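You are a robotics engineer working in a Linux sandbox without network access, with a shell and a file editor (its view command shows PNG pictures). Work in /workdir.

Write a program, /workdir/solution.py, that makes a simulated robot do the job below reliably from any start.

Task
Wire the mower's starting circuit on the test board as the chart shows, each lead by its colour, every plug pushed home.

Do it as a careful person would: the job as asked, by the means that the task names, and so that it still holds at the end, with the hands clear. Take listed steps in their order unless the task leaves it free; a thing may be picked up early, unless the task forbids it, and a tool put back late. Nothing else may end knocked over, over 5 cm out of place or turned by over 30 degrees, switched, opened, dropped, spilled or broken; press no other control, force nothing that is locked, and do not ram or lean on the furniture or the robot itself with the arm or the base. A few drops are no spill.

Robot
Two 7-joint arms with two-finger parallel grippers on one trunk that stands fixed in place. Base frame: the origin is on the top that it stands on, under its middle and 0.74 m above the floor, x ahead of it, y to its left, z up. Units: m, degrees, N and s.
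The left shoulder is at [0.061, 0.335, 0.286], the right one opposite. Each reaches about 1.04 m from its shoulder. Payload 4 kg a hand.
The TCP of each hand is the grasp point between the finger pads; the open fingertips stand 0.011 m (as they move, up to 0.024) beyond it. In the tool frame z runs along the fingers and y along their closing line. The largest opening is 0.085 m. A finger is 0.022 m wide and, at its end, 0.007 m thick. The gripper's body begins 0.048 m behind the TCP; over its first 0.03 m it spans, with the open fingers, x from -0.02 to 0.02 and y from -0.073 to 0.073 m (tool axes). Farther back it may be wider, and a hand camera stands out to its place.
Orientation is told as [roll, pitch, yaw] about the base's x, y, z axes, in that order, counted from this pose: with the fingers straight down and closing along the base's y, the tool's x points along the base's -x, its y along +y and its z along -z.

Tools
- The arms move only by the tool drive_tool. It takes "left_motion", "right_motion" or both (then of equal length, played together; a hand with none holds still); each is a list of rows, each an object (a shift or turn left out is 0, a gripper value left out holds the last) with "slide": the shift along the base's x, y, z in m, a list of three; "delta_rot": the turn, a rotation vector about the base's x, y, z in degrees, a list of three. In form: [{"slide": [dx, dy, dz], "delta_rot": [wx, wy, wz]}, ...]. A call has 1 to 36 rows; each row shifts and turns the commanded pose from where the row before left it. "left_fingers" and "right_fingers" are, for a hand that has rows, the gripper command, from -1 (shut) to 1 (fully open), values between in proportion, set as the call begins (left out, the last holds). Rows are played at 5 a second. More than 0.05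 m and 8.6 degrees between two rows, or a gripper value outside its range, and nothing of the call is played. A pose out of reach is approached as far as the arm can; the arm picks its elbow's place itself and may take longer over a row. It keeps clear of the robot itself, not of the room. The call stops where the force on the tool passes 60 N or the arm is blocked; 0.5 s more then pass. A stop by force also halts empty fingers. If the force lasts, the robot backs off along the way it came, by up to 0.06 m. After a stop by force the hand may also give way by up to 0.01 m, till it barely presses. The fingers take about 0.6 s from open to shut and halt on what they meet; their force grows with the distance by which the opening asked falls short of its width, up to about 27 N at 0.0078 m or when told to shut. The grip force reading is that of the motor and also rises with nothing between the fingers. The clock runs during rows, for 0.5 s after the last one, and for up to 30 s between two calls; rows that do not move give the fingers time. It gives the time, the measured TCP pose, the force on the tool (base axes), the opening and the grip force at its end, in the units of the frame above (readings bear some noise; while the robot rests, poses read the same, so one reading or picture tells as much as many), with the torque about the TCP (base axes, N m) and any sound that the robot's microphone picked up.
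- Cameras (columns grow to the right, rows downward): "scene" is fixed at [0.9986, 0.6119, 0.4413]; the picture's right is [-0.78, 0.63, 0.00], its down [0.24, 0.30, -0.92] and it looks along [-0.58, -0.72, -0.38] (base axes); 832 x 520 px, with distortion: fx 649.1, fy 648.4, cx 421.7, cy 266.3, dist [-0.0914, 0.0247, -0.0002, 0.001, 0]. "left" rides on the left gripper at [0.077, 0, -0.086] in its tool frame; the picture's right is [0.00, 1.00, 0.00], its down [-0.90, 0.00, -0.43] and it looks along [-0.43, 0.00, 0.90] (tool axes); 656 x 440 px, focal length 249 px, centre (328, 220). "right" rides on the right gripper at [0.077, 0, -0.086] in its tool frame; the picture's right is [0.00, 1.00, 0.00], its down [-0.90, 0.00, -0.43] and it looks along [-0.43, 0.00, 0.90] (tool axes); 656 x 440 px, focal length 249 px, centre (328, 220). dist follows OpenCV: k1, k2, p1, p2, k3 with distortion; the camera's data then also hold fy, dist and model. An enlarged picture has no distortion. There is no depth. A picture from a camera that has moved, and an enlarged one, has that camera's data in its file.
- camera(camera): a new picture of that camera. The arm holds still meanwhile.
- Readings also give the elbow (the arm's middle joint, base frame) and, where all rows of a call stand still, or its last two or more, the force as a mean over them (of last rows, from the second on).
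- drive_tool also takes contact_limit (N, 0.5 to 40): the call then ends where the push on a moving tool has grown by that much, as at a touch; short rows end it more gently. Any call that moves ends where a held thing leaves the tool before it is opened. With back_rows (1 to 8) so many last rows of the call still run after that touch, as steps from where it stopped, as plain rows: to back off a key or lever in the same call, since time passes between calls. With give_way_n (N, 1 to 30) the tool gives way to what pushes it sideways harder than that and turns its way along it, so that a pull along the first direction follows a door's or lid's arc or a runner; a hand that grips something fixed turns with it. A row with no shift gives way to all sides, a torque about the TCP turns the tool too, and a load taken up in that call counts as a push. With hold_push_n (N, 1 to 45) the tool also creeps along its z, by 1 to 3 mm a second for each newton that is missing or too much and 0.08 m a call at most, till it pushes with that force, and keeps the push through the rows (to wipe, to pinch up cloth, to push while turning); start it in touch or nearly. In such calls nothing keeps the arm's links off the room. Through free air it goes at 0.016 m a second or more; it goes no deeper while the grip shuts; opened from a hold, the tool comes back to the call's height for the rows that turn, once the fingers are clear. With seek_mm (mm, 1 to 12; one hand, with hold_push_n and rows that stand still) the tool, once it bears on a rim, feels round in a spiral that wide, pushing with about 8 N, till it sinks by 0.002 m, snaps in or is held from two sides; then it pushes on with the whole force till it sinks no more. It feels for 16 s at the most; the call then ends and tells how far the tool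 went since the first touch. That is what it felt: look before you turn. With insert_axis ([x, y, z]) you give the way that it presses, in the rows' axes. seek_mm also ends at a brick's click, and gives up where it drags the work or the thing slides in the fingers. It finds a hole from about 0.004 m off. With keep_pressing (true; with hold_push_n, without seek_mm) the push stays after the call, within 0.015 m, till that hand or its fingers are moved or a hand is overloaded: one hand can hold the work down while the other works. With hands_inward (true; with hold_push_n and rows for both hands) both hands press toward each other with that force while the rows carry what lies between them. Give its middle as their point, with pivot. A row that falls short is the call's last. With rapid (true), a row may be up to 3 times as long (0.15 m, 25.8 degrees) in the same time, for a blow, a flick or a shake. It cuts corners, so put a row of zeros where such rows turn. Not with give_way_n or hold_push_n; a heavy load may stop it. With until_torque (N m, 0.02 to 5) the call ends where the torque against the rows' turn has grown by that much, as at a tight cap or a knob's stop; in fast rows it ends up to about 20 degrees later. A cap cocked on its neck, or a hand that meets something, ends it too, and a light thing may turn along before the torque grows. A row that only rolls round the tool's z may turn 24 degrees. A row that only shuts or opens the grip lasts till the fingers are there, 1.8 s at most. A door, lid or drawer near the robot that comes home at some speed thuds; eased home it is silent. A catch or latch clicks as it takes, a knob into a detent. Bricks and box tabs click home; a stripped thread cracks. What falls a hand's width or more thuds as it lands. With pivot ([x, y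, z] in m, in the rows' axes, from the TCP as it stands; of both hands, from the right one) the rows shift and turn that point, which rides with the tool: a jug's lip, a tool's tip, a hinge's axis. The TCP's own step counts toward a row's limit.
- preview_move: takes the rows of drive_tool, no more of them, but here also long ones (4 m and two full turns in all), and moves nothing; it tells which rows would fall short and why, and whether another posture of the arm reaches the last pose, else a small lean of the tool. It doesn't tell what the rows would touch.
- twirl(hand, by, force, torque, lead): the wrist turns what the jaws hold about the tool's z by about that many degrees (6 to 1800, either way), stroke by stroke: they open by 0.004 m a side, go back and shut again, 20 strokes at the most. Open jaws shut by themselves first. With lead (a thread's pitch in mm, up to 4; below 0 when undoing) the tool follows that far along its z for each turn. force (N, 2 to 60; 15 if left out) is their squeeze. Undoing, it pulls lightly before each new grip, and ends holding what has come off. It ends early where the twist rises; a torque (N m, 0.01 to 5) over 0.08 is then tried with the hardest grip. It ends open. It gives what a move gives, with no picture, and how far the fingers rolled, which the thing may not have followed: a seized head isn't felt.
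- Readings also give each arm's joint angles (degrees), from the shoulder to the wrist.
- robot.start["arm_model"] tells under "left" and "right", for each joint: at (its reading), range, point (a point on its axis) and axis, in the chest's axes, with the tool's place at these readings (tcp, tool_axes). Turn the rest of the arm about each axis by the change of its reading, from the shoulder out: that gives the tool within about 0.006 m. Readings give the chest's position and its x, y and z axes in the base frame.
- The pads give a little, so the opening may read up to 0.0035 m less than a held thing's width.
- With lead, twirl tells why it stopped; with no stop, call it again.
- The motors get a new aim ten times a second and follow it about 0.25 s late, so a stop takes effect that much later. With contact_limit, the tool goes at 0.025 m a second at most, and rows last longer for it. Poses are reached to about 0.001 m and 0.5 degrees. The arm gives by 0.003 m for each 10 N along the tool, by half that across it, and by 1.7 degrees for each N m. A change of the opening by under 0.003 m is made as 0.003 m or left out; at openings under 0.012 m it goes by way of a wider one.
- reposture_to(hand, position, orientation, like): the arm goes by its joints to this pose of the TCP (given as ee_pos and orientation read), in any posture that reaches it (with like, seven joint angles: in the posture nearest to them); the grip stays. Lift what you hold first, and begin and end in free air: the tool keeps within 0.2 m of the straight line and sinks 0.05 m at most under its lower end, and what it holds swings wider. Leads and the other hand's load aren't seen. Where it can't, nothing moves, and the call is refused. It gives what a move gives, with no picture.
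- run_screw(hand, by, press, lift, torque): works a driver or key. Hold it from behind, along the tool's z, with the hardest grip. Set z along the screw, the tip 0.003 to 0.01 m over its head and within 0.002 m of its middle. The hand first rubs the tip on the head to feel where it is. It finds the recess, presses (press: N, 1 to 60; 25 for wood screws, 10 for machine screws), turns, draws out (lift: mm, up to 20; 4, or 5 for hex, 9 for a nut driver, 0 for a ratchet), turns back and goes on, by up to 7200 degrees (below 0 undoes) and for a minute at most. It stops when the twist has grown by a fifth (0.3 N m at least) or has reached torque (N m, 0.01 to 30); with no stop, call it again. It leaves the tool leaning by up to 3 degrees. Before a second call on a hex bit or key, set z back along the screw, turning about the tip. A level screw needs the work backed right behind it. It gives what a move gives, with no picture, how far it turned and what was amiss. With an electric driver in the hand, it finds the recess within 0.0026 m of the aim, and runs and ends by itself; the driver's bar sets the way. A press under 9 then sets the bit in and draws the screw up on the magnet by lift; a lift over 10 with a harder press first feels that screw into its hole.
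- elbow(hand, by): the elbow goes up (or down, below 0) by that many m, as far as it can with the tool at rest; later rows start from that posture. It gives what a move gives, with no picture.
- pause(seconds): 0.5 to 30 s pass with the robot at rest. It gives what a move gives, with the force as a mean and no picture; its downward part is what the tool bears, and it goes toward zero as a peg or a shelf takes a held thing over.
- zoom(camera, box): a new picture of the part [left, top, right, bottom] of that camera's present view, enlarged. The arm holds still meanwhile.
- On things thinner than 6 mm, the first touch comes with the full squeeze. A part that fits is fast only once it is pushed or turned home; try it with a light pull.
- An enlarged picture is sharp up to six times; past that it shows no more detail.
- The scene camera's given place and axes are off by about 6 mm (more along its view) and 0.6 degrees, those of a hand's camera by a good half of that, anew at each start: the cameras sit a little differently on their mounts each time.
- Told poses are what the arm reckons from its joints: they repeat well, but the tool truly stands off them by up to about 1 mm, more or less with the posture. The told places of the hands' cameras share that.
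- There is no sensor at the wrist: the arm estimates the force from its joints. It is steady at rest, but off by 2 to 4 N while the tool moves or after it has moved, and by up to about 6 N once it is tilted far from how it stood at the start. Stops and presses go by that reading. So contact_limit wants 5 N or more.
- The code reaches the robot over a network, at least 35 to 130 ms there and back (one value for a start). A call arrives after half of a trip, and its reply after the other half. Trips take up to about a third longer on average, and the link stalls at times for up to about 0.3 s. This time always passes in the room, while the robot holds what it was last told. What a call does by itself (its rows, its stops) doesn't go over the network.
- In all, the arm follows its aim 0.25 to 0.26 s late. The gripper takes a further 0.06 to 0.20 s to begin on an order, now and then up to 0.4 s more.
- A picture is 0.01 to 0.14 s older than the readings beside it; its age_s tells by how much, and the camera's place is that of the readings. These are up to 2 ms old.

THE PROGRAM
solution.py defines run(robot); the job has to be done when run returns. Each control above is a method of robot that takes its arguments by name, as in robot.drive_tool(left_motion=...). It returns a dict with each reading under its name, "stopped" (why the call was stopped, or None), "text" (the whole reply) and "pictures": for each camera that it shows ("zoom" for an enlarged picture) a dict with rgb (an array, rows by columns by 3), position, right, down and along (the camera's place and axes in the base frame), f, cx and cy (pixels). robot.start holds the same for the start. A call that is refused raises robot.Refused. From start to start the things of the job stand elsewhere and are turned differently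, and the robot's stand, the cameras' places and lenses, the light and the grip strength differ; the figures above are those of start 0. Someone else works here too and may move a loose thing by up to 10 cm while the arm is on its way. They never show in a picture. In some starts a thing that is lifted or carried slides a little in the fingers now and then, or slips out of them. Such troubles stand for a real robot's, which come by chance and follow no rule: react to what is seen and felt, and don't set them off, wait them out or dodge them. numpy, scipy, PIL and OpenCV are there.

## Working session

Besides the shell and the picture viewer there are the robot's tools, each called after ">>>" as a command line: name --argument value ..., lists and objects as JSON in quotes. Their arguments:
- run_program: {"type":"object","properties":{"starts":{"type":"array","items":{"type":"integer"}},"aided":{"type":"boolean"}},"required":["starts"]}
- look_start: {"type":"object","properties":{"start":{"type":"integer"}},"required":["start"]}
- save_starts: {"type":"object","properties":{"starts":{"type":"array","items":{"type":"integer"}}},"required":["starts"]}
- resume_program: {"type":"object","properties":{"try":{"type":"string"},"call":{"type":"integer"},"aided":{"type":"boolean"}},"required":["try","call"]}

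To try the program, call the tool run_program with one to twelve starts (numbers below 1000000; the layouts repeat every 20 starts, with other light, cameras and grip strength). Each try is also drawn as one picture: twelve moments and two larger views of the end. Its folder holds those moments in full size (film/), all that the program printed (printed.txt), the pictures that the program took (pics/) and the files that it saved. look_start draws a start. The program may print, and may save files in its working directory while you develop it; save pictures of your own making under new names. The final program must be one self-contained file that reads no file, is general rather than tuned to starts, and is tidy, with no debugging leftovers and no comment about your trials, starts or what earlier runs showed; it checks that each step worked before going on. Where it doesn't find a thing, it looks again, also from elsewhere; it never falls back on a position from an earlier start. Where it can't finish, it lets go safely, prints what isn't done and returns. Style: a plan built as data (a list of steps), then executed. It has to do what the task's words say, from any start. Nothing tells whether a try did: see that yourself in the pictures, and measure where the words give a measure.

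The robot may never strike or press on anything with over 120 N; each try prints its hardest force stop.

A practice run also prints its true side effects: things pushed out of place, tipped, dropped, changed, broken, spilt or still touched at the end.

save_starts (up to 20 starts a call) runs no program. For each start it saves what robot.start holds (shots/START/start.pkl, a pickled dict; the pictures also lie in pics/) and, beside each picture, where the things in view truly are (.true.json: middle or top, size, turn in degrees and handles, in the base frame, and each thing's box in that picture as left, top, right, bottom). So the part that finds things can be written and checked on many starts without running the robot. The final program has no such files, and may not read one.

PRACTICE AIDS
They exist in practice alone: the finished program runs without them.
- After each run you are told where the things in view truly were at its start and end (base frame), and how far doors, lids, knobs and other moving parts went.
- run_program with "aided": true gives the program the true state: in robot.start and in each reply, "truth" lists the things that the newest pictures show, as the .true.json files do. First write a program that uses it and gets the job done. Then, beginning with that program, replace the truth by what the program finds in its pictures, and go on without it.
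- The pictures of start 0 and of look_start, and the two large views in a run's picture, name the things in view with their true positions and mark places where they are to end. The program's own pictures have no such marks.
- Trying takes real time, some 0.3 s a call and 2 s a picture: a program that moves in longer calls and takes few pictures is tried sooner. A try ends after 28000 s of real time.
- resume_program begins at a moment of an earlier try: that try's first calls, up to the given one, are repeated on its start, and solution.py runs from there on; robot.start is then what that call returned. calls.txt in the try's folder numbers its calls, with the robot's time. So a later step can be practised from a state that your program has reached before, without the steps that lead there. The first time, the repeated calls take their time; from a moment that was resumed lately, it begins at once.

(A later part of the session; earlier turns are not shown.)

```bash
cd /workdir; cat src/e_plan.py
```

```text
# ---------------------------------------------------------------------------------------------
# Planning how to handle a plug. A state is eight numbers: the held plug's middle, its yaw, its
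# pitch (pin down) and the grip: the hand's lean over the cord; its roll, which is 0 with the camera
# toward the pin and pi with the camera toward the cord; and how far it is set back from the pin.
# A way is a row of states.
# ---------------------------------------------------------------------------------------------

UPRIGHT_GRIPS = np.r_[grid([41, 48], [0], [0]), grid([15, 23, 30, 37], [180], [0]),  # these reach a socket
                      [(15, 180, 7), (23, 180, 4.5), (30, 180, 3.5)]] * [DEG, DEG, 0.001]
LYING_GRIPS = np.r_[UPRIGHT_GRIPS, DEG * grid([-25, 0, 25], [0], [0]), DEG * grid([-40, -20, 0], [180], [0])]
PRESSING_GRIPS = DEG * np.r_[grid([20, 30, 45, 60], [180], [0]), grid([45, 60], [0], [0])]
PROUD = 0.007  # how high a plug stands in its socket before it is pushed home
HOVER = 0.012  # the pin's height over a socket while the camera lines it up
GRIPPED = 3  # a move's first states lead up to the plug; at this one it is gripped, at the next one lifted
Move = namedtuple("Move", "cost hand states joints")
NO_MOVE = Move(np.inf, None, None, None)


def plug_frames(states):
    return spin(2, states[..., 3]) @ spin(1, states[..., 4])


def tool_poses(states):
    """The tool's positions and rotations. The pads' lowest corners reach just past the plug's axis."""
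    frame, lean = plug_frames(states), states[..., 5]
    rotation = frame @ spin(1, -lean) @ DOWNWARD @ spin(2, states[..., 6])
    ahead = np.sign(lean) * (0.009 - PAD_HALF * np.cos(lean)) - states[..., 7]
    height = PAD_HALF * np.abs(np.sin(lean)) + 0.001 - PLUG_RADIUS
    tip = states[..., :3] + ahead[..., None] * frame[..., 0] + height[..., None] * frame[..., 2]
    return tip - rotation @ FINGERTIP, rotation


def state_of(plug):
    return np.r_[plug.middle, bearing(plug.axis), -np.arcsin(plug.axis[2]), 0, 0, 0]


def upright(hole):
    return np.r_[hole + UP * PLUG_FACE, 0, np.pi / 2, 0, 0, 0]


def stands_up(state):
    return state[4] > 60 * DEG


def moved(states, by):
    return states + np.concatenate([by, np.zeros(np.shape(by)[:-1] + (5,))], -1)


def raised(states, height):
    return moved(states, height * UP)


def tail(states):
    """Where the cord can begin to bend."""
    return states[..., :3] - 0.05 * plug_frames(states)[..., 0]


def carry(starts, ends, hanging):
    """Ways from each start to each end, turning either way where the turn is wide. They pass at several heights;
    with hanging, up over the lead's own middle, so high that it hangs free and then comes to lie behind the plug.
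    Gives the ways and, for each, which start and end it joins."""
    rises = [0.0] if hanging else [0.01, 0.05, 0.1]
    pairs = grid(np.arange(len(starts)), np.arange(len(ends)), np.arange(len(rises)), [0, 1])
    first, last = starts[pairs[:, 0]], ends[pairs[:, 1]].copy()
    turn = wrap(last[:, 3] - first[:, 3])
    turn -= 2 * np.pi * np.sign(turn) * pairs[:, 3]
    last[:, 3] = first[:, 3] + turn
    t = np.linspace(0, 1, 10 if hanging else 8)
    ways = first[:, None] + t[:, None] * (last - first)[:, None]
    if hanging:
        share = np.array([0, 0, 0, 0.1, 0.5, 0.9, 1, 1, 1, 1])
        behind = sum(np.array(backs)[:, None] * plug_frames(states[:, None])[..., :2, 0] for states, backs in (
            (first, [0, 0.06, 0.1, 0.1, 0.05, 0, 0, 0, 0, 0]), (last, [0, 0, 0, 0, 0.07, 0.14, 0.14, 0.1, 0.04, 0])))
        ways[:, 1:-1, 2] = [0.2, 0.32, 0.44, 0.48, 0.44, 0.32, 0.22, 0.12]
    else:
        share, behind = np.clip(1.3 * t - 0.15, 0, 1), 0
        level = np.maximum(first[:, 2], last[:, 2]) + np.take(rises, pairs[:, 2])
        ways[:, 1:-1, 2] = level[:, None]
        ways[:, 1, 2] = np.minimum(level, first[:, 2] + 0.09)
    ways[..., :2] = first[:, None, :2] + share[:, None] * (last - first)[:, None, :2] - behind
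    kept = (pairs[:, 3] == 0) | ((np.abs(turn) > np.pi) & (np.abs(turn) < 240 * DEG))
    return ways[kept], pairs[kept, 0], pairs[kept, 1]


def best_move(moves):
    return min([NO_MOVE, *moves], key=lambda move: move.cost)


class Planner:
    """Plans the moves of one plug of a lead, given the state of its other plug, if that is known.
    whim is how much chance has a say, so that a move that failed isn't simply made again."""

    def __init__(self, rig, table, colour, length, partner, whim):
        self.rig, self.room, self.table, self.colour = rig, rig.room, table, colour
        self.length, self.partner, self.whim = length, partner, whim
        self.anchored = partner is not None and stands_up(partner)

    def chance(self, count):
        return self.rig.random.uniform(0, self.whim, count)

    def shortfall(self, states):
        """By how much the cord is too short to reach to these states without pulling."""
        if self.partner is None:
            return np.full(states.shape[:-1], -1.0)
        return np.linalg.norm(tail(states) - tail(self.partner), axis=-1) + 0.11 - self.length

    def trailing(self, state):
        """Where a plug that lies in this state may be expected once its partner is in its socket."""
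        away = (state - self.partner)[:3] * [1, 1, 0]
        reach = np.sqrt((self.length - 0.085) ** 2 - (self.partner[2] + 0.04) ** 2) - 0.03
        middle = self.partner[:2] + unit(away)[:2] * min(np.linalg.norm(away), reach)
        return np.r_[middle, PLUG_RADIUS, bearing(2 * unit(away) + heading(state[3])), 0, 0, 0, 0]

    def rate(self, hand, ways, cost=0.0, start=None):
        """The ways' costs with the hand's, the arm's and the cord's share, and the joint angles along them."""
        shortfall = self.shortfall(ways).max(1)
        cost = cost + (2 * crowding(0.02 - shortfall, 0.05) if self.anchored else 8 * np.maximum(shortfall, 0))
        position, rotation = tool_poses(ways)
        feasible = np.isfinite(cost)
        nearness = self.room.hand_cost(hand, position[feasible], rotation[feasible], hand_balls(OPEN))
        cost[feasible] += nearness.max(1) + nearness.mean(1)
        return self.rig.rate(hand, position, rotation, cost, start, 0.03)

    def pick(self, hand, ways, costs):
        """The best of these ways, which have these costs so far, as a move."""
        costs, joints = self.rate(hand, ways, costs, self.rig.joints(hand))
        return Move(costs.min(), hand, ways[costs.argmin()], joints[costs.argmin()])

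    def approach(self, states):
        """Ways up to a plug: to one that stands, along the fingers; to one that lies, by two places that give
        the camera a clear sight of it, then over it and down."""
        if stands_up(states[0]):
            back = np.array([0.06, 0.055, 0.03, 0])[:, None] * tool_poses(states)[1][:, None, :, 2]
            return moved(states[:, None], np.outer([0.06, 0.01, 0, 0], UP) - back)
        aside = heading(states[:, 3] + np.pi / 2)
        aside *= 0.035 * np.sign((aside[:, :2] * (states[:, :2] - self.room.board[:2])).sum(1))[:, None]
        over = moved(states, 0.065 * UP - 0.0175 * (1 + np.cos(states[:, 6:7])) * heading(states[:, 3]))
        return np.stack([moved(over, aside), over, raised(states, 0.04), states], 1)

    def carry_cost(self, ways):
        """The cost of twisting the cord and of passing close over the board."""
        inner = ways[:, 1:-1]
        ends = inner[..., None, :3] + np.outer([0, PLUG_TIP], [1, 0, 0]) @ transposed(plug_frames(inner))
        clearance = self.room.low_things(ends).min((1, 2)) - PLUG_RADIUS
        return 0.15 * (ways[:, -1, 3] - ways[:, 0, 3]) ** 2 + 2 * crowding(clearance - 0.005, 0.03)

    def grips(self, hand, state, grips, count, seating=False):
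        """The best few states of the hand at the plug in this state, their own costs and their whole costs.
        With seating, the hand brings the plug there; else it comes to take it."""
        turns = np.arange(24) * 15 * DEG if stands_up(state) else span(14 * DEG, 7 * DEG)
        turn = np.tile(turns, len(grips))
        states = np.c_[state[:5] + np.outer(turn, np.eye(5)[3]), np.repeat(grips, len(turns), 0)]
        costs = self.chance(len(states)) + 0.6 * (states[:, 7] > 0)
        if not stands_up(state):
            costs += 8 * turn ** 2 + 0.3 * np.abs(states[:, 5])
        elif self.partner is not None:  # the cord should leave away from the hand
            costs += 0.8 * np.maximum(np.cos(turn - bearing(self.partner[:3] - state[:3])) + 0.2, 0) ** 2
        ways = np.stack([raised(states, 0.05), states], 1) if seating else self.approach(states)
        totals = self.rate(hand, ways, costs)[0]
        best = cheapest(totals, count)
        return states[best], costs[best], totals[best]

    def seats(self, hand, socket, grip, count):
        return self.grips(hand, raised(upright(self.room.socket(socket)), PROUD), [grip], count, seating=True)

    def best_way(self, hand, starts, ends, drop, cost=0.0, hanging=False):
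        """The best move that takes the plug at one of the starts and brings it down by drop to one of the ends."""
        (starts, start_costs), (ends, end_costs) = starts[:2], ends[:2]
        if not len(starts) or not len(ends):
            return NO_MOVE
        ways, first, last = carry(raised(starts, 0.04), raised(ends, drop), hanging)
        costs = cost + start_costs[first] + end_costs[last] + self.carry_cost(ways)
        ways = np.concatenate([self.approach(starts[first]), ways, raised(ways[:, -1:], -drop)], 1)
        return self.pick(hand, ways, costs)

    def to_socket(self, state, socket):
        """The best move of the plug from this state straight into the socket."""
        moves, drop = [], PLUG_TIP - PLUG_FACE - PROUD + HOVER + 0.015
        for hand in HANDS:
            for grip in UPRIGHT_GRIPS:
                starts = self.grips(hand, state, [grip], 2)
                if len(starts[0]):
                    cost = 3 * (grip[0] - 30 * DEG) ** 2  # a level hand pushes poorly
                    moves.append(self.best_way(hand, starts, self.seats(hand, socket, grip, 10), drop, cost))
        return best_move(moves)

    def to_standing(self, socket):
        """The best move of an empty hand up to the plug in this socket, for pushing it."""
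        moves = []
        for hand in HANDS:
            states, costs, _ = self.grips(hand, raised(upright(self.room.socket(socket)), 2 * PROUD), PRESSING_GRIPS, 20)
            if len(states):
                ways, reach = self.approach(states), np.linalg.norm(states[0, :3] - self.rig.arms[hand].shoulder)
                costs += 2 * (states[:, 5] - 55 * DEG) ** 2 + 10 * max(reach - 0.7, 0)  # a stretched arm pushes weakly
                moves.append(self.pick(hand, ways, costs))
        return best_move(moves)

    def to_turn(self, socket, turn):
        """The best move of an empty hand that turns the plug in this socket by that much and draws back."""
        moves = []
        for hand in HANDS:
            states = self.grips(hand, raised(upright(self.room.socket(socket)), 0.003), PRESSING_GRIPS, 80)[0]
            if len(states):
                turning = states[:, None] + np.outer(np.linspace(0, turn, 4)[1:], np.eye(8)[3])
                ways = np.concatenate([self.approach(states), turning, self.approach(turning[:, -1])[:, GRIPPED - 1::-1]], 1)
                moves.append(self.pick(hand, ways, np.zeros(len(ways))))
        return best_move(moves)

    def ease(self, state, socket):
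        """A quick guess at the cost of the best move from this state straight into the socket."""
        costs = [np.inf]
        for hand in HANDS:
            for grip in UPRIGHT_GRIPS:
                start, end = self.grips(hand, state, [grip], 1)[2], self.seats(hand, socket, grip, 1)[2]
                costs += list(start + end) if len(start) and len(end) else []
        return min(costs)

    def onward(self, spots, socket):
        """For each spot, the cost of going on from there into the socket, also if the plug turns a little."""
        costs = np.full(len(spots), np.inf)
        for hand in HANDS:
            for grip in UPRIGHT_GRIPS:
                seat = self.seats(hand, socket, grip, 1)[2]
                if len(seat):
                    gripped = np.c_[spots[:, :5], np.tile(grip, (len(spots), 1))][:, None]
                    gripped = gripped + np.outer([-12 * DEG, 0, 12 * DEG], np.eye(8)[3])
                    costs = np.minimum(costs, self.rate(hand, gripped)[0] + seat)
        return costs

    def bare_spots(self, yaws):
        """States of the plug on bare table, with these yaws."""
        places = placed(self.room.board, grid(span(0.2, 0.02), span(0.6, 0.02), [PLUG_RADIUS]))
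        places = places[self.table.free_round(places, self.colour) > 0.02]
        return np.c_[np.repeat(places, len(yaws), 0), np.tile(grid(yaws, [0], [0], [0], [0]), (len(places), 1))]

    def room_along(self, spots, distances):
        """How far the table is bare round the plug's line, at these distances ahead of it."""
        points = spots[:, None, :3] + np.array(distances)[:, None] * heading(spots[:, 3:4])
        return self.table.free_round(points, self.colour).min(1)

    def to_spot(self, state, socket):
        """The best move of the plug to a spot, with its cord at ease, from where it can go into the socket."""
        spots = self.bare_spots(span(45 * DEG, 15 * DEG))
        costs = 2 * spots[:, 3] ** 2 + 2 * np.linalg.norm(spots[:, :3] - state[:3], axis=1)
        spots[:, 3] += bearing(spots[:, :3] - (state if self.partner is None else self.partner)[:3])
        costs += 2 * crowding(self.room_along(spots, [-0.04, -0.015, 0.015]) - 0.012, 0.035)
        shortfall = self.shortfall(spots)
        costs += 10 * np.abs(shortfall + 0.02)
        if self.anchored:
            costs += crowding(0.005 - shortfall, 0.01)
        else:  # a loose lead swings round with its plug, and mustn't swing off the table
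            costs += 15 * crowding(self.table.inland(spots[:, :3]) - 0.04, 0.08)
        best = cheapest(costs, 1000)
        return self.lay(state, spots[best], costs[best] + self.onward(spots[best], socket))

    def lay_out(self, state, sockets):
        """The best move that lifts the whole lead by this plug and lays it out on bare table."""
        spots = self.bare_spots(np.arange(24) * 15 * DEG)
        costs = 6 * crowding(self.room_along(spots, np.linspace(-0.24, 0.03, 10)) - 0.01, 0.07)
        best = cheapest(costs, 1500)
        spots, costs, onward = spots[best], costs[best], 8
        far_ends = spots[:, :3] - 0.18 * heading(spots[:, 3])
        for socket in sockets:
            distance = np.linalg.norm(far_ends - self.room.socket(socket), axis=1)
            onward = np.minimum(onward, 0.5 * self.onward(spots, socket) + 20 * np.maximum(distance - 0.22, 0))
        return self.lay(state, spots, costs + onward, hanging=True)

    def lay(self, state, spots, costs, hanging=False):
        """The best move of the plug from this state to one of the spots, which have these costs."""
        best, left, moves = [], costs + self.chance(len(costs)), []
        while len(best) < 40 and np.isfinite(left).any():  # the cheapest spots that differ from one another
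            best.append(left.argmin())
            change = spots - spots[best[-1]]
            left[(np.linalg.norm(change[:, :2], axis=1) < 0.03) & (np.abs(wrap(change[:, 3])) < 25 * DEG)] = np.inf
        for hand in HANDS if best else ():
            starts = self.grips(hand, state, UPRIGHT_GRIPS if stands_up(state) else LYING_GRIPS, 8)
            for start, cost in zip(*starts[:2]):
                ends = np.c_[spots[best, :5], np.tile(start[5:], (len(best), 1))]
                few = cheapest(self.rate(hand, ends[:, None], costs[best])[0], 8)
                moves.append(self.best_way(hand, (start[None], cost[None]), (ends[few], costs[best][few]), 0.04, 0, hanging))
        return best_move(moves)
```

```bash
cd /workdir; cat src/a_model.py src/d_rig.py
```

```text
"""Wire the mower's starting circuit as its chart shows.

The leads lie flat and the sockets face up. A plug is therefore taken with the hand leaning over its
cord, stood upright by tipping the hand the other way, lined up by the hand's camera and pushed in
till it snaps. Where the arm can't lean like that, the plug is first laid down in a better place.
Lengths are in metres, angles in radians, unless a name says otherwise.
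"""
import copy
from collections import Counter, namedtuple
from contextlib import contextmanager

import cv2
import numpy as np
from scipy.ndimage import distance_transform_edt, map_coordinates
from scipy.optimize import least_squares
from scipy.spatial.transform import Rotation

DEG = np.pi / 180
UP = np.array([0.0, 0.0, 1.0])
HANDS = ("left", "right")

# ---------------------------------------------------------------------------------------------
# The things. Board frame: origin under the plate's middle, x to its front, y toward the solenoid.
# ---------------------------------------------------------------------------------------------

BOARD_BOXES = [  # least corner, greatest corner, material
    ((-0.105, -0.210, 0.000), (0.105, 0.210, 0.012), "wood"),
    ((-0.080, -0.193, 0.012), (-0.009, -0.079, 0.098), "dark"),
    ((-0.077, 0.030, 0.012), (-0.025, 0.168, 0.072), "brass"),
    ((0.031, -0.193, 0.012), (0.085, -0.067, 0.052), "grey"),
    ((0.031, -0.016, 0.012), (0.085, 0.072, 0.052), "dark"),
    ((0.028, 0.072, 0.012), (0.088, 0.174, 0.074), "dark"),
    ((0.040, 0.174, 0.024), (0.076, 0.196, 0.061), "dark"),
]
SOCKETS = {
    "battery -": (-0.0521, -0.1698, 0.098), "battery +": (-0.0521, -0.1018, 0.098),
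    "solenoid COIL": (-0.0567, 0.053, 0.072), "solenoid IN": (-0.0567, 0.099, 0.072),
    "solenoid OUT": (-0.0567, 0.145, 0.072),
    "switch LIGHTS": (0.0528, -0.1309, 0.052), "switch START": (0.0528, -0.0889, 0.052),
    "motor -": (0.053, 0.0059, 0.052), "motor +": (0.053, 0.0519, 0.052),
}
RING_RADIUS, BUSHING_RADIUS = 0.0073, 0.003  # round each socket's hole
LABEL_OFFSET = (0.023, 0.0, 0.00025)  # from a socket to the middle of its white label
LABEL_HALF = (0.0071, 0.0181)

# The chart is a leaning panel; places on it are (across from its middle, up from its foot).
CHART_HALF_WIDTH, CHART_HEIGHT, CHART_DEPTH, CHART_SLOPE = 0.21, 0.30, 0.193, 62 * DEG
CHART_TERMINALS = {
    "battery -": (-0.1595, 0.174), "battery +": (-0.0885, 0.174),
    "solenoid COIL": (0.072, 0.180), "solenoid IN": (0.120, 0.180), "solenoid OUT": (0.168, 0.180),
    "switch LIGHTS": (-0.120, 0.087), "switch START": (-0.076, 0.087),
    "motor -": (0.0235, 0.087), "motor +": (0.072, 0.087),
}
CHART_FRAMES = [(-0.184, 0.157, -0.0645, 0.240), (0.047, 0.163, 0.193, 0.246),
                (-0.186, 0.019, -0.055, 0.104), (0.001, 0.019, 0.095, 0.104)]
CHART_TEXTS = [(-0.185, 0.278, 0.185, 0.292), (-0.177, 0.219, -0.072, 0.234), (0.057, 0.224, 0.183, 0.241),
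               (0.054, 0.196, 0.186, 0.208), (-0.180, 0.025, -0.062, 0.039), (0.006, 0.029, 0.088, 0.036),
               (-0.139, 0.060, -0.058, 0.068), (-0.172, 0.200, -0.146, 0.205), (0.011, 0.068, 0.037, 0.073)]

COLOURS = ("yellow", "red", "blue", "black")  # in this order the fewest leads get in the hand's way
PLUG_RADIUS, PLUG_FACE, PLUG_TIP = 0.006, 0.015, 0.029  # its face and its pin's tip, from its middle
OPEN, WIDE = 0.022, 0.085  # the fingers' opening for taking a plug, and their widest
LEAD_SPARE = 0.19  # a lead is this much longer than the way between its sockets


class Trouble(Exception):
    """A step didn't work out; the message says how."""


class Stuck(Trouble):
    """A plug can't be found, or can't be handled where it is."""


class Snagged(Trouble):
    """Something has stopped an arm."""


class Askew(Trouble):
    """Seen from close by, a plug doesn't lie as the move to it supposes."""

    def __init__(self, plug):
        super().__init__("its plug lies askew")
        self.plug = plug


# ---------------------------------------------------------------------------------------------
# Geometry
# ---------------------------------------------------------------------------------------------

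def unit(v):
    return v / (np.linalg.norm(v, axis=-1, keepdims=True) + 1e-12)


def wrap(angle):
    return (angle + np.pi) % (2 * np.pi) - np.pi


def heading(angle):
    return np.stack([np.cos(angle), np.sin(angle), np.zeros_like(angle)], -1)


def bearing(v):
    return np.arctan2(v[..., 1], v[..., 0])


def spin(axis, angle):
    """Rotation matrices about the coordinate axis 0, 1 or 2."""
    angle = np.asarray(angle, float)
    i, j = (axis + 1) % 3, (axis + 2) % 3
    m = np.zeros(angle.shape + (3, 3))
    m[..., axis, axis] = 1
    m[..., i, i] = m[..., j, j] = np.cos(angle)
    m[..., j, i] = np.sin(angle)
    m[..., i, j] = -np.sin(angle)
    return m


def turned(rotation, v):
    return (rotation @ np.asarray(v, float)[..., None])[..., 0]


def transposed(rotation):
    return np.swapaxes(rotation, -1, -2)


def grid(*axes):
    """Every combination of the values, a row each."""
    return np.stack(np.meshgrid(*axes, indexing="ij"), -1).reshape(-1, len(axes))


def span(half, step):
    n = int(round(half / step))
    return np.arange(-n, n + 1) * step


def placed(pose, points):
    """Points of a thing that stands at pose (x, y, yaw), in the base frame; poses may be many."""
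    pose = np.asarray(pose, float)
    shift = np.concatenate([pose[..., :2], np.zeros_like(pose[..., :1])], -1)
    moved = np.asarray(points, float) @ transposed(spin(2, pose[..., 2]))
    return moved + (shift[..., None, :] if pose.ndim > 1 else shift)


def relative(pose, points):
    return (points - [pose[0], pose[1], 0]) @ spin(2, pose[2])


def box_distance(points, low, high):
    outside = np.maximum(np.subtract(low, points), np.subtract(points, high))
    return np.linalg.norm(np.maximum(outside, 0), axis=-1) + np.minimum(outside.max(-1), 0)


def segment_distance(points, a, b):
    t = np.clip((points - a) @ (b - a) / ((b - a) @ (b - a) + 1e-12), 0, 1)
    return np.linalg.norm(points - a - t[..., None] * (b - a), axis=-1)


def hidden_by_board(board, eye, points):
    """Which of the points the board's parts hide from the eye."""
    eye, points = relative(board, eye), relative(board, points)
    way = points - eye
    way = np.where(np.abs(way) < 1e-9, 1e-9, way)
    hidden = np.zeros(points.shape[:-1], bool)
    for low, high, _ in BOARD_BOXES:
        a, b = (low - eye) / way, (high - eye) / way
        enter, leave = np.minimum(a, b).max(-1), np.maximum(a, b).min(-1)
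        hidden |= (enter < leave) & (enter < 0.995) & (leave > 0)
    return hidden


def on_chart(across, up):
    """Places on the chart's panel in the chart's frame (origin at the middle of its foot, x to its front)."""
    across, up = np.broadcast_arrays(across, up)
    return np.stack([-up * np.cos(CHART_SLOPE), across, up * np.sin(CHART_SLOPE)], -1)


# ---------------------------------------------------------------------------------------------
# Moving and looking
# ---------------------------------------------------------------------------------------------

class Rig:
    """The robot, with what it last told and what is known of its cameras and its room."""

    def __init__(self, robot):
        self.robot, self.told = robot, dict(robot.start)
        self.arms = {hand: Arm(robot.start, hand) for hand in HANDS}
        self.room = Room(self.arms)
        self.mounts = {hand: np.zeros(6) for hand in HANDS}
        self.random = np.random.default_rng(0)
        self.sounds = Counter()  # what the microphone has picked up: plugs snap home and pop out
        self.lenses = {}  # each hand's camera, placed in the tool's frame
        for hand in HANDS:
            picture, (position, rotation) = robot.start["pictures"][hand], self.pose(hand)
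            self.lenses[hand] = {**picture, "position": (picture["position"] - position) @ rotation,
                                 **{name: picture[name] @ rotation for name in ("right", "down", "along")}}

    def call(self, name, **arguments):
        try:
            reply = getattr(self.robot, name)(**arguments)
        except self.robot.Refused as refusal:
            raise Trouble(f"{name} was refused: {refusal}") from refusal
        self.told.update(reply)
        self.sounds.update(sound for sound in ("snap", "pop") if sound in str(reply.get("heard")))
        return reply

    def pose(self, hand):
        turn = Rotation.from_euler("xyz", self.told[f"{hand}_orientation"], degrees=True)
        return np.array(self.told[f"{hand}_ee_pos"]), turn.as_matrix() * [-1, 1, -1]

    def joints(self, hand):
        return np.radians(self.told[f"{hand}_joint angles"])

    def opening(self, hand):
        return self.told[f"{hand}_opening"]

    def force(self, hand):
        return np.array(self.told[f"{hand}_ft_force"])

    # ---- straight moves ----

    def drive(self, hand, poses, step=0.02, opening=None, **options):
        """Moves the tool straight through these poses, by at most step a row."""
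        (position, rotation), rows = self.pose(hand), []
        for goal, aim in poses:
            shift, turn = goal - position, Rotation.from_matrix(aim @ rotation.T).as_rotvec(degrees=True)
            count = int(max(np.linalg.norm(shift) / step, np.linalg.norm(turn) / 7)) + 1
            rows += [{"slide": (shift / count).tolist(), "delta_rot": (turn / count).tolist()}] * count
            position, rotation = goal, aim
        if opening is not None:
            options[f"{hand}_fingers"] = opening / 0.0425 - 1
        for first in range(0, len(rows), 36):
            reply = self.call("drive_tool", **{f"{hand}_motion": rows[first:first + 36]}, **options)
            if reply["stopped"]:
                break
        return reply

    def settle(self, hand, pose):
        """Brings the tool to this pose from above, and makes good what it then misses by."""
        position, rotation = pose
        self.drive(hand, [(position + 0.002 * UP, rotation), pose], step=0.004)
        for _ in range(2):
            if np.linalg.norm(self.pose(hand)[0] - position) > 0.0006:
                self.drive(hand, [pose])
        note("   settle mm", 1000 * (self.pose(hand)[0] - position))

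    def shift(self, hand, by, **options):
        position, rotation = self.pose(hand)
        return self.drive(hand, [(position + by, rotation)], **options)

    def nudge(self, hand, by):
        """Shifts the tool's aim, which may lie inside what it presses on, and waits for the force to settle.
        Tells whether the arm was stopped, which puts its aim back where the tool is."""
        count = min(int(np.linalg.norm(by) / 0.0015) + 1, 33)
        rows = [{"slide": (by / count).tolist()}] * count + [{}] * 3
        return bool(self.call("drive_tool", **{f"{hand}_motion": rows})["stopped"])

    def set_fingers(self, hand, opening):
        return self.call("drive_tool", **{f"{hand}_motion": [{}] * 3, f"{hand}_fingers": opening / 0.0425 - 1})

    def shake_off(self, hand):
        """Turns the fingers down and opens them wide, so that a lead that has caught on them slides off."""
        position, rotation = self.pose(hand)
        down = Rotation.align_vectors(-UP, rotation[:, 2])[0].as_matrix() @ rotation
        for height in (0.0, 0.03, 0.06, 0.1):
            place = position + (rotation - down) @ FINGERTIP + height * UP
            if place[2] > 0.08 and self.room.hand_cost(hand, place, down, hand_balls(WIDE)) < 0.5:
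                self.drive(hand, [(position + height * UP, rotation)], contact_limit=12)
                self.drive(hand, [(place, down)], contact_limit=12)
                self.set_fingers(hand, WIDE)
                break
        self.shift(hand, 0.06 * UP, contact_limit=12)
        self.set_fingers(hand, OPEN)

    # ---- moves by the joints ----

    def hop(self, hand, joints):
        """A short move by the joints."""
        position, rotation, _, _ = self.arms[hand].forward(joints)
        orientation = Rotation.from_matrix(rotation * [-1, 1, -1]).as_euler("xyz", degrees=True)
        reply = self.call("reposture_to", hand=hand, position=position.tolist(), orientation=orientation.tolist(),
                          like=np.degrees(joints).tolist())
        if reply["stopped"]:
            raise Snagged(f"the {hand} arm was held up on its way")
        if np.linalg.norm(self.pose(hand)[0] - position) > 0.01:
            raise Trouble(f"the {hand} arm didn't get there")

    def travel(self, hand, goal):
        """Takes the empty hand to these joint angles by a way that keeps high and clear of things."""
        arm, start, room = self.arms[hand], self.joints(hand), copy.copy(self.room)
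        if np.abs(goal - start).max() < DEG:
            return
        room.arms = {name: self.arms[name].capsules(self.joints(name)) for name in HANDS}
        balls, times = hand_balls(self.opening(hand)), np.linspace(0, 1, 51)
        straight, bulge = start + times[:, None] * (goal - start), np.interp(times, [0, 0.12, 0.88, 1], [0, 1, 1, 0])

        def costs(detours):
            ways = straight + bulge[:, None] * detours[:, None]
            position, rotation, pivots, _ = arm.forward(ways)
            lowest = (carried(position, rotation, balls[:, :3])[..., 2] - balls[:, 3]).min(-1)
            cost = room.hand_cost(hand, position, rotation, balls, 0.03) + 0.2 * arm.strain(ways)
            cost += room.link_cost(hand, arm.shoulder, pivots[..., 3, :], pivots[..., 5, :])
            cost += (np.maximum(0.2 - lowest, 0) / 0.12) ** 2
            cost = np.where(np.cumprod(np.isinf(cost), 1), 3, np.minimum(cost, 1e4))  # a tight start may be left
            return cost.mean(1) + 0.3 * np.linalg.norm(detours, axis=1) + 0.1 * detours.any(1)

        detours = self.random.normal(size=(90, 7)) * self.random.uniform(0, 0.6, (90, 1))
        detours[:5] = np.outer([0, 0.1, 0.2, 0.35, 0.5], [0, -1, 0, 0, 0, 0.5, 0])
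        for spread in (0.15, 0.06, 0):
            cost = costs(detours)
            best = detours[np.argsort(cost)[:4]]
            detours = np.r_[best, np.repeat(best, 10, 0) + self.random.normal(size=(40, 7)) * spread]
        if cost.min() > 100:
            raise Trouble(f"no clear way for the {hand} arm")
        way = straight + bulge[:, None] * best[0]
        corners = way[[0, 6, 44, 50]] if best[0].any() else way[[0, 50]]
        stops = [start]
        for a, b in zip(corners, corners[1:]):
            count = int(np.max(np.abs(b - a) * [1, 1, 1, 1, 0.8, 0.8, 0.4]) / (40 * DEG)) + 1
            stops += list(np.linspace(a, b, count + 1)[1:])
        for last, joints in zip(stops, stops[1:]):
            try:
                self.hop(hand, joints)
            except Snagged:
                self.hop(hand, last)
                self.shake_off(hand)
                raise

    def park(self, hand):
        if np.abs(self.joints(hand) - self.arms[hand].rest).max() > 10 * DEG:
            self.travel(hand, self.arms[hand].rest)

    def go(self, hand, goal):
        """Brings this hand to the joint angles, with the other one out of its way."""
        self.park(other(hand))
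        self.travel(hand, goal)

    def rate(self, hand, position, rotation, cost, start=None, effort=0.0):
        """For ways of the tool (poses along the second axis) with costs so far: their costs with the
        arm's share, and the joint angles along each. effort weighs the move from start to the first pose."""
        arm, chosen = self.arms[hand], np.isfinite(cost)
        cost, result = cost.copy(), np.zeros(position.shape[:2] + (7,))
        if not chosen.any():
            return cost, result
        joints, elbow, wrist = arm.postures(position[chosen], rotation[chosen])
        toll = arm.strain(joints) + np.tile(self.room.link_cost(hand, arm.shoulder, elbow, wrist) + 0.3 * SWIVELS ** 2, 2)
        toll /= np.sqrt(position.shape[1])
        total, links = toll[:, 0], []
        if start is not None:
            total = total + effort * np.linalg.norm((joints[:, 0] - start) * JOINT_WEIGHTS, axis=-1)
        for k in range(1, position.shape[1]):
            change = joints[:, k, :, None] - joints[:, k - 1, None]
            steps = total[:, None] + 0.5 * ((change * JOINT_WEIGHTS) ** 2).sum(-1)
            steps[np.abs(change).max(-1) > 70 * DEG] = np.inf
            links.append(steps.argmin(-1))
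            total = steps.min(-1) + toll[:, k]
        rows, picks = np.arange(len(total)), [total.argmin(1)]
        for link in links[::-1]:
            picks.insert(0, link[rows, picks[0]])
        cost[chosen] += total.min(1)
        result[chosen] = joints[rows[:, None], np.arange(len(picks)), np.array(picks).T]
        return cost, result

    # ---- pictures ----

    def lens_shows(self, hand, points):
        """Which of the points the hand's camera would show now."""
        (position, rotation), lens = self.pose(hand), View(self.lenses[hand], self.mounts[hand])
        lens.cover_with(hand_balls(self.opening(hand)))
        return lens.shows((points - position) @ rotation)

    def picture(self, hand, points=None, margin=0.0):
        """A picture from the hand's camera; with points, one enlarged on them and a margin in metres."""
        if points is None:
            picture = self.call("camera", camera=hand)["pictures"][hand]
        else:
            position, rotation = self.pose(hand)
            lens, local = View(self.lenses[hand], self.mounts[hand]), (np.atleast_2d(points) - position) @ rotation
            pixels = np.clip(lens.project(local), 0, lens.size)
            margin = margin * lens.focal[0] / np.linalg.norm(local.mean(0) - lens.eye)
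            size = lens.size * np.clip(((np.ptp(pixels, axis=0) + 2 * margin) / lens.size).max(), 1 / 6, 1)
            corner = np.clip((pixels.min(0) + pixels.max(0) - size) / 2, 0, lens.size - size)
            picture = self.call("zoom", camera=hand, box=np.r_[corner, corner + size].tolist())["pictures"]["zoom"]
        (position, rotation), lens = self.pose(hand), self.lenses[hand]  # the camera is placed as the tool is told
        picture = {**picture, "position": position + rotation @ lens["position"],
                   **{name: rotation @ lens[name] for name in ("right", "down", "along")}}
        view, balls = View(picture, self.mounts[hand]), hand_balls(self.opening(hand))
        balls[:, :3] = carried(position, rotation, balls[:, :3])
        links = self.room.posts + [link for name in HANDS for link in self.arms[name].capsules(self.joints(name))[:2]]
        view.cover_with(np.concatenate([balls] + [np.linspace([*a, r], [*b, r], 16) for a, b, r in links]))
        return view

    def look_at(self, points, distance, hands=HANDS, toward=UP, unlike=()):
        """Puts a hand's camera where it sees the points from about that far and from that side, turned
        well away from the rotations in unlike. Tells which hand."""
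        slants = np.r_[[[0, 0]], grid(np.radians([15, 30, 45]), np.arange(8) * 45 * DEG)]
        slant, side, roll = np.c_[np.repeat(slants, 12, 0), np.tile(np.arange(12) * 30 * DEG, len(slants))].T
        facing = spin(2, bearing(toward)) @ spin(1, np.arccos(toward[2])) @ spin(2, side) @ spin(1, slant)
        rotation = facing @ spin(2, roll - side) @ spin(1, -10 * DEG) @ DOWNWARD  # the fingers hide the picture's foot
        eyes = points.mean(0) + distance * facing[..., 2]
        base = 2.5 * slant ** 2
        if self.room.board is not None:
            base += 4 * np.array([hidden_by_board(self.room.board, eye, points).mean() for eye in eyes])
        for earlier in unlike:
            base += 3 * np.maximum(1.5 - Rotation.from_matrix(rotation @ earlier.T).magnitude(), 0)
        sights, options = points + np.linspace(0.15, 0.9, 8)[:, None, None, None] * (eyes[:, None] - points), []
        for hand in hands:
            lens, balls = View(self.lenses[hand], self.mounts[hand]), hand_balls(self.opening(hand))
            position = eyes - turned(rotation, lens.eye)
            pixels = lens.project((points - position[:, None]) @ rotation)
            cost = base + 4 * np.mean(~lens.inside(pixels, 8) | (pixels[..., 1] > 0.54 * lens.size[1]), 1)
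            hidden = (self.room.tall_things(sights, hand) < 0.012).any(0)
            cost += 5 * hidden.mean(1)
            cost += self.room.hand_cost(hand, position, rotation, balls, 0.04)
            cost += (np.maximum(0.2 - position[:, 2], 0) / 0.05) ** 2
            cost, joints = self.rate(hand, position[:, None], rotation[:, None], cost, self.joints(hand), 0.25)
            for i in cheapest(cost, 60):
                own = [segment_distance(sights[:, i], a, b) < r + 0.012 for a, b, r in self.arms[hand].capsules(joints[i, 0])[:2]]
                options.append((cost[i] + 5 * np.mean(np.any(own, (0, 1)) & ~hidden[i]), hand, joints[i, 0]))
        if not options:
            raise Trouble("no arm can look there")
        _, hand, joints = min(options, key=lambda option: option[0])
        self.go(hand, joints)
        return hand
```

```bash
cd /workdir; cat src/z_dev.py; cat exp.py; cat w/sum.sh w/mv.sh
```

```text
# ======== development hooks ========
import pickle, os, time as _time, traceback
np.set_printoptions(precision=4, suppress=True, linewidth=250, legacy="1.25")
DEV_LIMIT = 6
DEV = {"calls": 0, "log": [], "time": 0.0, "tag": "", "truth": {}, "found": []}


def _fmt(x):
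    if isinstance(x, (float, np.floating)):
        return f"{x:.4g}"
    return str(x)


def note(*a):
    with open("notes.txt", "a") as f:
        f.write(f"[{DEV['calls']} t{DEV['time']:.0f}] " + " ".join(_fmt(x) for x in a) + "\n")


_call = Rig.call


def _logged(self, name, **arguments):
    DEV["calls"] += 1
    try:
        reply = _call(self, name, **arguments)
    except Trouble as e:
        note("REFUSED", name, str(e)[:300])
        raise
    DEV["time"] = reply.get("time", DEV["time"])
    hand = arguments.get("hand") or arguments.get("camera") or ("left" if "left_motion" in arguments else "right")
    if reply.get("pictures"):
        DEV["truth"] = reply.get("truth") or []
        import inspect
        tag = "/".join(f.function for f in inspect.stack()[1:4] if f.function not in ("picture", "<listcomp>"))
        pic = list(reply["pictures"].values())[0]
        entry = dict(call=DEV["calls"], tag=tag, hand=hand, picture=pic, truth=reply.get("truth"), board=self.room.board,
                     mount=self.mounts.get(hand), pose=self.pose(hand) if hand != "scene" else None,
                     opening=self.opening(hand) if hand != "scene" else None, extra=DEV["tag"])
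        if hand != "scene":
            p, R = self.pose(hand); lens = self.lenses[hand]
            pic = {**pic, "position": p + R @ lens["position"], **{n: R @ lens[n] for n in ("right", "down", "along")}}
        entry["picture"] = {**pic, "rgb": cv2.imencode(".png", np.asarray(pic["rgb"]))[1]}
        with open("log.pkl", "ab") as f:
            pickle.dump(entry, f)
    else:
        with open("moves.txt", "a") as f:
            like = np.round(np.array(arguments["like"]) - reply[hand + "_joint angles"]) if "like" in arguments else ""
            extra = {k: v for k, v in reply.items() if not k.startswith(("left_", "right_", "chest")) and k not in ("text", "pictures", "truth", "time", "stopped")}
            f.write(f"{DEV['calls']} t{DEV['time']} {name[:5]} {hand} {reply.get(hand+'_ee_pos')} {reply.get(hand+'_orientation')} F{reply.get(hand+'_ft_force')} op {reply.get(hand+'_opening')} {reply.get(hand+'_finger_force')} q{reply.get(hand+'_joint angles')} {like} {reply['stopped'] or ''} {extra or ''}\n")
    return reply


Rig.call = _logged


def checkpoint(job, name):
    robot, job.rig.robot = job.rig.robot, None
    stations, job.stations = job.stations, []
    with open(f"state_{DEV['calls']}.pkl", "wb") as f:
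        pickle.dump((name, _plain(job)), f)
    job.rig.robot, job.stations = robot, stations


def _plain(job):
    rig = dict(job.rig.__dict__)
    rig["told"] = {k: v for k, v in rig["told"].items() if k != "pictures"}
    rig["arms"] = {h: a.__dict__ for h, a in rig["arms"].items()}
    rig["room"] = rig["room"].__dict__
    d = {**{k: v for k, v in job.__dict__.items() if k not in ("rig", "room")}, "rig": rig}
    d["table"] = job.table and {**job.table.__dict__, "points": None}
    d["sightings"] = {c: [tuple(p) for p in v] for c, v in job.sightings.items()}
    return d


def revive(path, robot=None):
    name, d = pickle.load(open(path, "rb"))
    def make(cls, fields):
        o = cls.__new__(cls); o.__dict__.update(fields); return o
    rig = make(Rig, d["rig"])
    rig.arms = {h: make(Arm, a) for h, a in rig.arms.items()}
    rig.room, rig.robot = make(Room, rig.room), robot
    if not isinstance(rig.__dict__.get("sounds"), Counter): rig.sounds = Counter()
    d.setdefault("layouts", Counter())
    if "outcomes" not in d:
        d["outcomes"] = {n: "unsure" if n in d.get("doubted", ()) else "home" if n in rig.room.plugged else "gone" for n in SOCKETS}
    d.setdefault("inspected", False); d.setdefault("blocked", set())
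    if d.get("table"):
        table = Table(d["table"]["board"]); table.__dict__.update({k: v for k, v in d["table"].items() if v is not None}); d["table"] = table
    d["sightings"] = {c: [Plug(*p) for p in v] for c, v in (d.get("sightings") or {}).items()} if isinstance(d.get("sightings"), dict) else {}
    return name, make(Job, {**d, "rig": rig, "room": rig.room})


def run(robot):
    first = 0
    if robot.start["time"] < 1:
        job = Job(robot)
    else:
        path = open("/workdir/resume.txt").read().strip()
        first, job = revive(path, robot)
        DEV["base"] = sum(job.failures.values())
        DEV["calls"] = int(path.split("_")[-1][:-4])
        if os.path.exists("/workdir/exp.py"):
            try:
                exec(open("/workdir/exp.py").read(), {**globals(), "job": job, "rig": job.rig, "room": job.room})
            except Exception:
                print(traceback.format_exc()[-1200:])
            return
    for i, (what, step, arguments, vital) in enumerate(PLAN + ENDING):
        if i < first:
            continue
        DEV["step"] = i
        checkpoint(job, i)
        t, c = _time.time(), DEV["calls"]
        if i < 13 or i >= len(PLAN): note("==", what)
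        try:
            step(job, *arguments)
        except Trouble as e:
            print("TROUBLE in", what, e); note("TROUBLE", e)
        except DevAbort:
            print("aborted in", what)
            break
        except Exception:
            print(traceback.format_exc()[-900:]); note(traceback.format_exc())
            break
        if DEV["calls"] > c: note("took", round(_time.time() - t), "s real")
    print("plugged", len(job.room.plugged), "doubted", {k: v for k, v in job.outcomes.items() if v in ("proud", "unsure")}, "failures", list(job.failures.values()))


class DevAbort(BaseException):
    pass


def dev_failure(job):
    if sum(job.failures.values()) > DEV.get("base", 0) + DEV_LIMIT:
        raise DevAbort()


def dev_checkpoint(job):
    checkpoint(job, DEV["step"])


def true_plugs(truth, colour):
    out = []
    for t in truth or []:
        if t["name"] == colour + " plug":
            tilt = t.get("tilt", 0) * DEG
            out.append((np.array(t["centre"]), heading(np.array((t["yaw"] - 90) * DEG)) * np.sin(tilt) + UP * np.cos(tilt), t))
    return out


def dev_compare(grasp, what, plug):
    T = true_plugs(DEV["truth"], grasp.colour)
    centre = plug.middle + 0.004 * plug.axis
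    extra = ""
    if T:
        c, u, t = min(T, key=lambda t: np.linalg.norm(t[0] - centre))
        y = grasp.rig.pose(grasp.hand)[1][:, 1]
        frame = np.c_[plug.axis, y, np.cross(plug.axis, y)]
        extra = f"err(along,y,w) {np.round((centre - c) @ frame * 1000, 1)} tilt {np.degrees(np.arccos(abs(plug.axis[2]))):.1f} true tilt {t.get('tilt')} yaw {t['yaw']} z {c[2]}"
    note("  ", what, round(float(plug.score), 2), extra)


def dev_found(job, colour, plug, spotted, fitted):
    T = true_plugs(DEV["truth"], colour)
    err = min([np.linalg.norm(t[0] - fitted.middle - 0.004 * fitted.axis) for t in T], default=1)
    note("   found", colour, "TRUE" if err < 0.01 else "FALSE", round(float(plug.score), 2), round(float(spotted.score), 2), round(float(fitted.score), 2),
         np.round(relative(job.room.board, fitted.middle), 3).tolist(), round(float(bearing(fitted.axis)) / DEG), round(1000 * err, 1))


def dev_height(job, name, colour):
    home = job.room.socket(name) + UP * 0.011
    T = [t[0] - home for t in true_plugs(DEV["truth"], colour)]
    return np.round(1000 * min(T, key=np.linalg.norm)) if T else None


def dev_seated(job, grasp, socket):
    if socket and DEV["truth"]:
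        job.rig.picture(grasp.hand)
        note("SEATED", socket, dev_height(job, socket, grasp.colour))


def dev_inspect(job, view, name, colour, home, plug):
    note("inspect", name, round(float(plug.score), 2), np.round(1000 * (plug.middle - home.middle), 1), "socket", round(float(find_socket(view, job.room.socket(name))[1]), 2),
         "true", dev_height(job, name, colour))


def dev_state(s):
    return np.r_[np.round(s[:3], 3), np.round(s[3:7] / DEG), s[7]].tolist()


_gauge = Grasp.gauge


def _forced(self, hole):
    outcome = _gauge(self, hole)
    if os.path.exists("/workdir/force.txt") and not DEV.get("forced", {}).get(tuple(np.round(hole, 2))):
        DEV.setdefault("forced", {})[tuple(np.round(hole, 2))] = True
        return "proud"
    return outcome


Grasp.gauge = _forced


def dev_average(grasp, view, expected, plug):
    if plug.score < 0.99 and DEV["truth"]:
        views = [view] + [grasp.picture(expected, 0.01) for _ in range(2)]
        mean = copy.copy(view); mean.rgb = np.mean([v.rgb for v in views], 0)
        dev_compare(grasp, f"mean(noise {np.std(views[1].rgb - views[2].rgb):.1f})", fit_held(mean, grasp.colour, expected, grasp.rig.pose(grasp.hand)[1][:, 1]))


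def dev_scan(grasp, hole):
    if os.path.exists("/workdir/scan.txt"):
        widths = []
        for h in (1.2, .2, -.8, -1.8, -2.8):
            widths.append(round(1000 * grasp.pinch(hole, h / 1000), 1))
            if widths[-1] > 10.5: break
        R = grasp.rig.pose(grasp.hand)[1]
        note("SCAN", grasp.hand, round(float(np.degrees(np.arcsin(-R[2, 2])))), round(float(np.sign(R[2, 0]))), widths)
rig.call("pause",seconds=0.5)
def show(tag):
    rig.call("camera",camera="scene")
    print(tag,dict(rig.sounds),[(t["centre"],t.get("tilt")) for t in DEV["truth"] if t["name"]=="red plug"])
socket="battery +"; colour="red"; hole=room.socket(socket)
room.plugged.discard(socket)
show("start")
with job.grasp(job.planner(colour,None).to_standing(socket),colour) as g:
    g.reach()
    print(g.pinch(hole,0.003), g.press(22,0.009)); show("pressed22")
    print(g.pinch(hole,0.003), g.press(35,0.009)); show("pressed35")
    for k in range(2):
        print("body",g.pinch(hole,-0.008)); p0,f0=rig.pose(g.hand)[0],rig.force(g.hand)
        for i in range(7):
            rig.nudge(g.hand,0.002*UP); print(i,np.round(1000*(rig.pose(g.hand)[0]-p0),1),rig.force(g.hand)-f0,dict(rig.sounds))
        show("pulled")
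        print(g.press(25,0.016)); show("pushed")
#!/bin/bash
# compact story of a run
grep -E "== wire|\] move|TROUBLE|SEATED|peck|in\?|pressed|pinch|SHAKE|REFUSED" $1/notes.txt | sed -E 's/^\[([0-9]+) t[0-9]+\] +/\1 /' | python3 -c "
import sys,re
for l in sys.stdin:
    c,r=l.strip().split(' ',1)
    if r.startswith('=='): print('\n'+r,end='')
    elif r.startswith('move'):
        a,b=[eval(x) for x in re.findall(r'\[[^]]*\]',r)]; print(f'\n {c} {r.split()[1][0]} {r.split()[2]} ({a[5]:.0f},{a[6]:.0f},{a[7]*1000:.0f})'+(f' lay {b[:2]} {b[3]:.0f}' if b[4]<60 else f' dir {b[3]:.0f}'),end='')
    elif r.startswith('peck'): print(' p%.1f'%float(r.split()[-1]),end='')
    elif r.startswith('in?'): s=r.split(); print(f' in({s[1][0]},{float(s[2]):.1f},{float(s[-1]):.0f})',end='')
    elif r.startswith('pressed'): s=r.split(); print(f' P{s[1]}{s[2][0]}',end='')
    elif r.startswith('pinch'): print(f' n{float(r.split()[1])*1000:.1f}',end='')
    else: print(f' | {c} '+r.replace('TROUBLE','!').replace('SEATED ','').replace('.','')[:70],end='')
print()"
#!/bin/bash
awk -v a=$2 -v b=$3 '$1>=a && $1<=b' $1/moves.txt | sed -E 's/q\[[^]]*\]//; s/\{?"(left|right) joints allow[^]]*\]//; s/ t[0-9.]+ / /; s/stopped( in row [0-9]+)? \([a-z]+ hand\)://; s/; the commanded pose[^{,]*//; s/, as far along.*call//' | cut -c1-${4:-170}
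```

```bash
cd /workdir; ls runs | tail -5; cat runs/031*/notes.txt | head -80
```

```text
028_start414
029_start414
030_start416
031_start418
032_start418
[623 t994] near {'red': (0.058, 119, array([ 0.074, -0.386,  0.174]))} 0.4653
[623 t994] swing [(0.9, 'battery +'), (inf, 'solenoid IN')]
[623 t994] move right 0.9 [0.161, -0.501, 0.116, 45.0, 90.0, 30.0, 180.0, 0.0] [0.206, -0.527, 0.206, -30.0, 90.0, 30.0, 180.0, 0.0]
[629 t1008] twist 0.012 [ 0.9  4.8 -0.3]
[632 t1012] twist 0.012 [ 1.5  0.4 -0.9]
[635 t1016] twist 0.012 [ 1.4 -0.6  1.6]
[638 t1021]    settle mm [-0.1567  0.4378  0.0319]
[639 t1023]    pinch 0.0064
[641 t1031] SHAKE False None
[657 t1059] near {'red': (0.052, 354, array([ 0.071, -0.381,  0.094]))} 0.5273
[657 t1059] swing [(0.8, 'battery +'), (inf, 'solenoid IN')]
[657 t1059] move right 0.8 [0.161, -0.501, 0.116, 45.0, 90.0, 30.0, 180.0, 0.0] [0.206, -0.527, 0.206, -30.0, 90.0, 30.0, 180.0, 0.0]
[663 t1072] twist 0.012 [0.8 4.3 0.9]
[666 t1077] twist 0.012 [ 0.6  6.1 -1.2]
[669 t1081] twist 0.012 [ 2.4  9.6 -0.9]
[674 t1088]    settle mm [0.3614 0.1706 0.6396]
[675 t1090]    pinch 0.0072
[688 t1114] near {'red': (0.052, 335, array([ 0.071, -0.381,  0.096]))} 0.5264
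[688 t1114] swing [(0.8, 'battery +'), (inf, 'solenoid IN')]
[688 t1114] move right 0.8 [0.161, -0.501, 0.116, 45.0, 90.0, 30.0, 180.0, 0.0] [0.206, -0.527, 0.206, -30.0, 90.0, 30.0, 180.0, 0.0]
[694 t1128] twist 0.012 [3.8 5.  0.1]
[697 t1133] twist 0.012 [ 1.4  1.4 -1. ]
[700 t1137] twist 0.012 [ 4.7  5.  -1.4]
[704 t1143]    settle mm [-0.1028  0.1338 -0.1664]
[705 t1144]    pinch 0.0072
[718 t1170] near {'red': (0.052, 323, array([ 0.071, -0.381,  0.098]))} 0.5289
[718 t1170] swing [(0.8, 'battery +'), (inf, 'solenoid IN')]
[718 t1170] move right 0.8 [0.161, -0.501, 0.116, 45.0, 90.0, 30.0, 180.0, 0.0] [0.206, -0.527, 0.206, -30.0, 90.0, 30.0, 180.0, 0.0]
[724 t1183] twist 0.012 [0.9 2.5 0.9]
[727 t1187] twist 0.012 [0.3 7.3 0.5]
[730 t1192] twist 0.012 [ 2.9 11.3 -2.1]
[735 t1198]    settle mm [0.5388 0.4106 0.7026]
[736 t1200]    pinch 0.0072
[748 t1224] near {'red': (0.052, 321, array([ 0.08 , -0.378,  0.108]))} 0.5288
[748 t1224] swing [(0.8, 'battery +'), (inf, 'solenoid IN')]
[748 t1224] move right 0.8 [0.161, -0.501, 0.116, 45.0, 90.0, 30.0, 180.0, 0.0] [0.206, -0.527, 0.206, -30.0, 90.0, 30.0, 180.0, 0.0]
[754 t1237] twist 0.012 [-0.6  0.6  2.8]
[757 t1241] twist 0.012 [ 2.1  6.9 -0.7]
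[760 t1246] twist 0.012 [ 1.2 11.  -2.2]
[765 t1252]    settle mm [-0.1099 -0.0022  0.2951]
[766 t1254]    pinch 0.0072
[778 t1278] near {'red': (0.052, 327, array([ 0.08 , -0.378,  0.108]))} 0.5268
[778 t1278] swing [(0.8, 'battery +'), (inf, 'solenoid IN')]
[778 t1278] move right 0.8 [0.161, -0.501, 0.116, 45.0, 90.0, 30.0, 180.0, 0.0] [0.206, -0.527, 0.206, -30.0, 90.0, 30.0, 180.0, 0.0]
[784 t1291] twist 0.0116 [ 1.1 -0.1 -0.6]
[787 t1295] twist 0.012 [-1.   5.5 -1. ]
[790 t1300] twist 0.012 [ 2.2 10.2 -2.6]
[795 t1306]    settle mm [-0.5471 -0.0406  0.9807]
[796 t1308]    pinch 0.0072
[801 t1323] inspect switch START 0.73 [-0.9  0.9  0.8] socket 0.23 true [ 0. -0.  0.]
[802 t1323] inspect solenoid COIL 0.62 [0.2 1.  2.4] socket 0.09 true [-0.  0.  0.]
[803 t1323] inspect battery + 0.68 [ 0.1  1.2 -0.5] socket 0.16 true [2. 1. 0.]
[804 t1323] inspect solenoid IN 0.64 [-0.5  0.5  2.3] socket 0.04 true [0. 0. 0.]
[805 t1323] inspect solenoid OUT 0.69 [-0.2  0.5  2.2] socket 0.19 true [0. 0. 0.]
[806 t1323] inspect motor + 0.73 [0.8 0.8 3.3] socket 0.24 true [ 0. -0.  0.]
[807 t1323] inspect battery - 0.59 [-0.5  0.7 -0.1] socket 0.23 true [-0. -0.  0.]
[808 t1323] inspect motor - 0.47 [ 0.   0.9 -0.6] socket 0.21 true [ 0. -0.  0.]
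```

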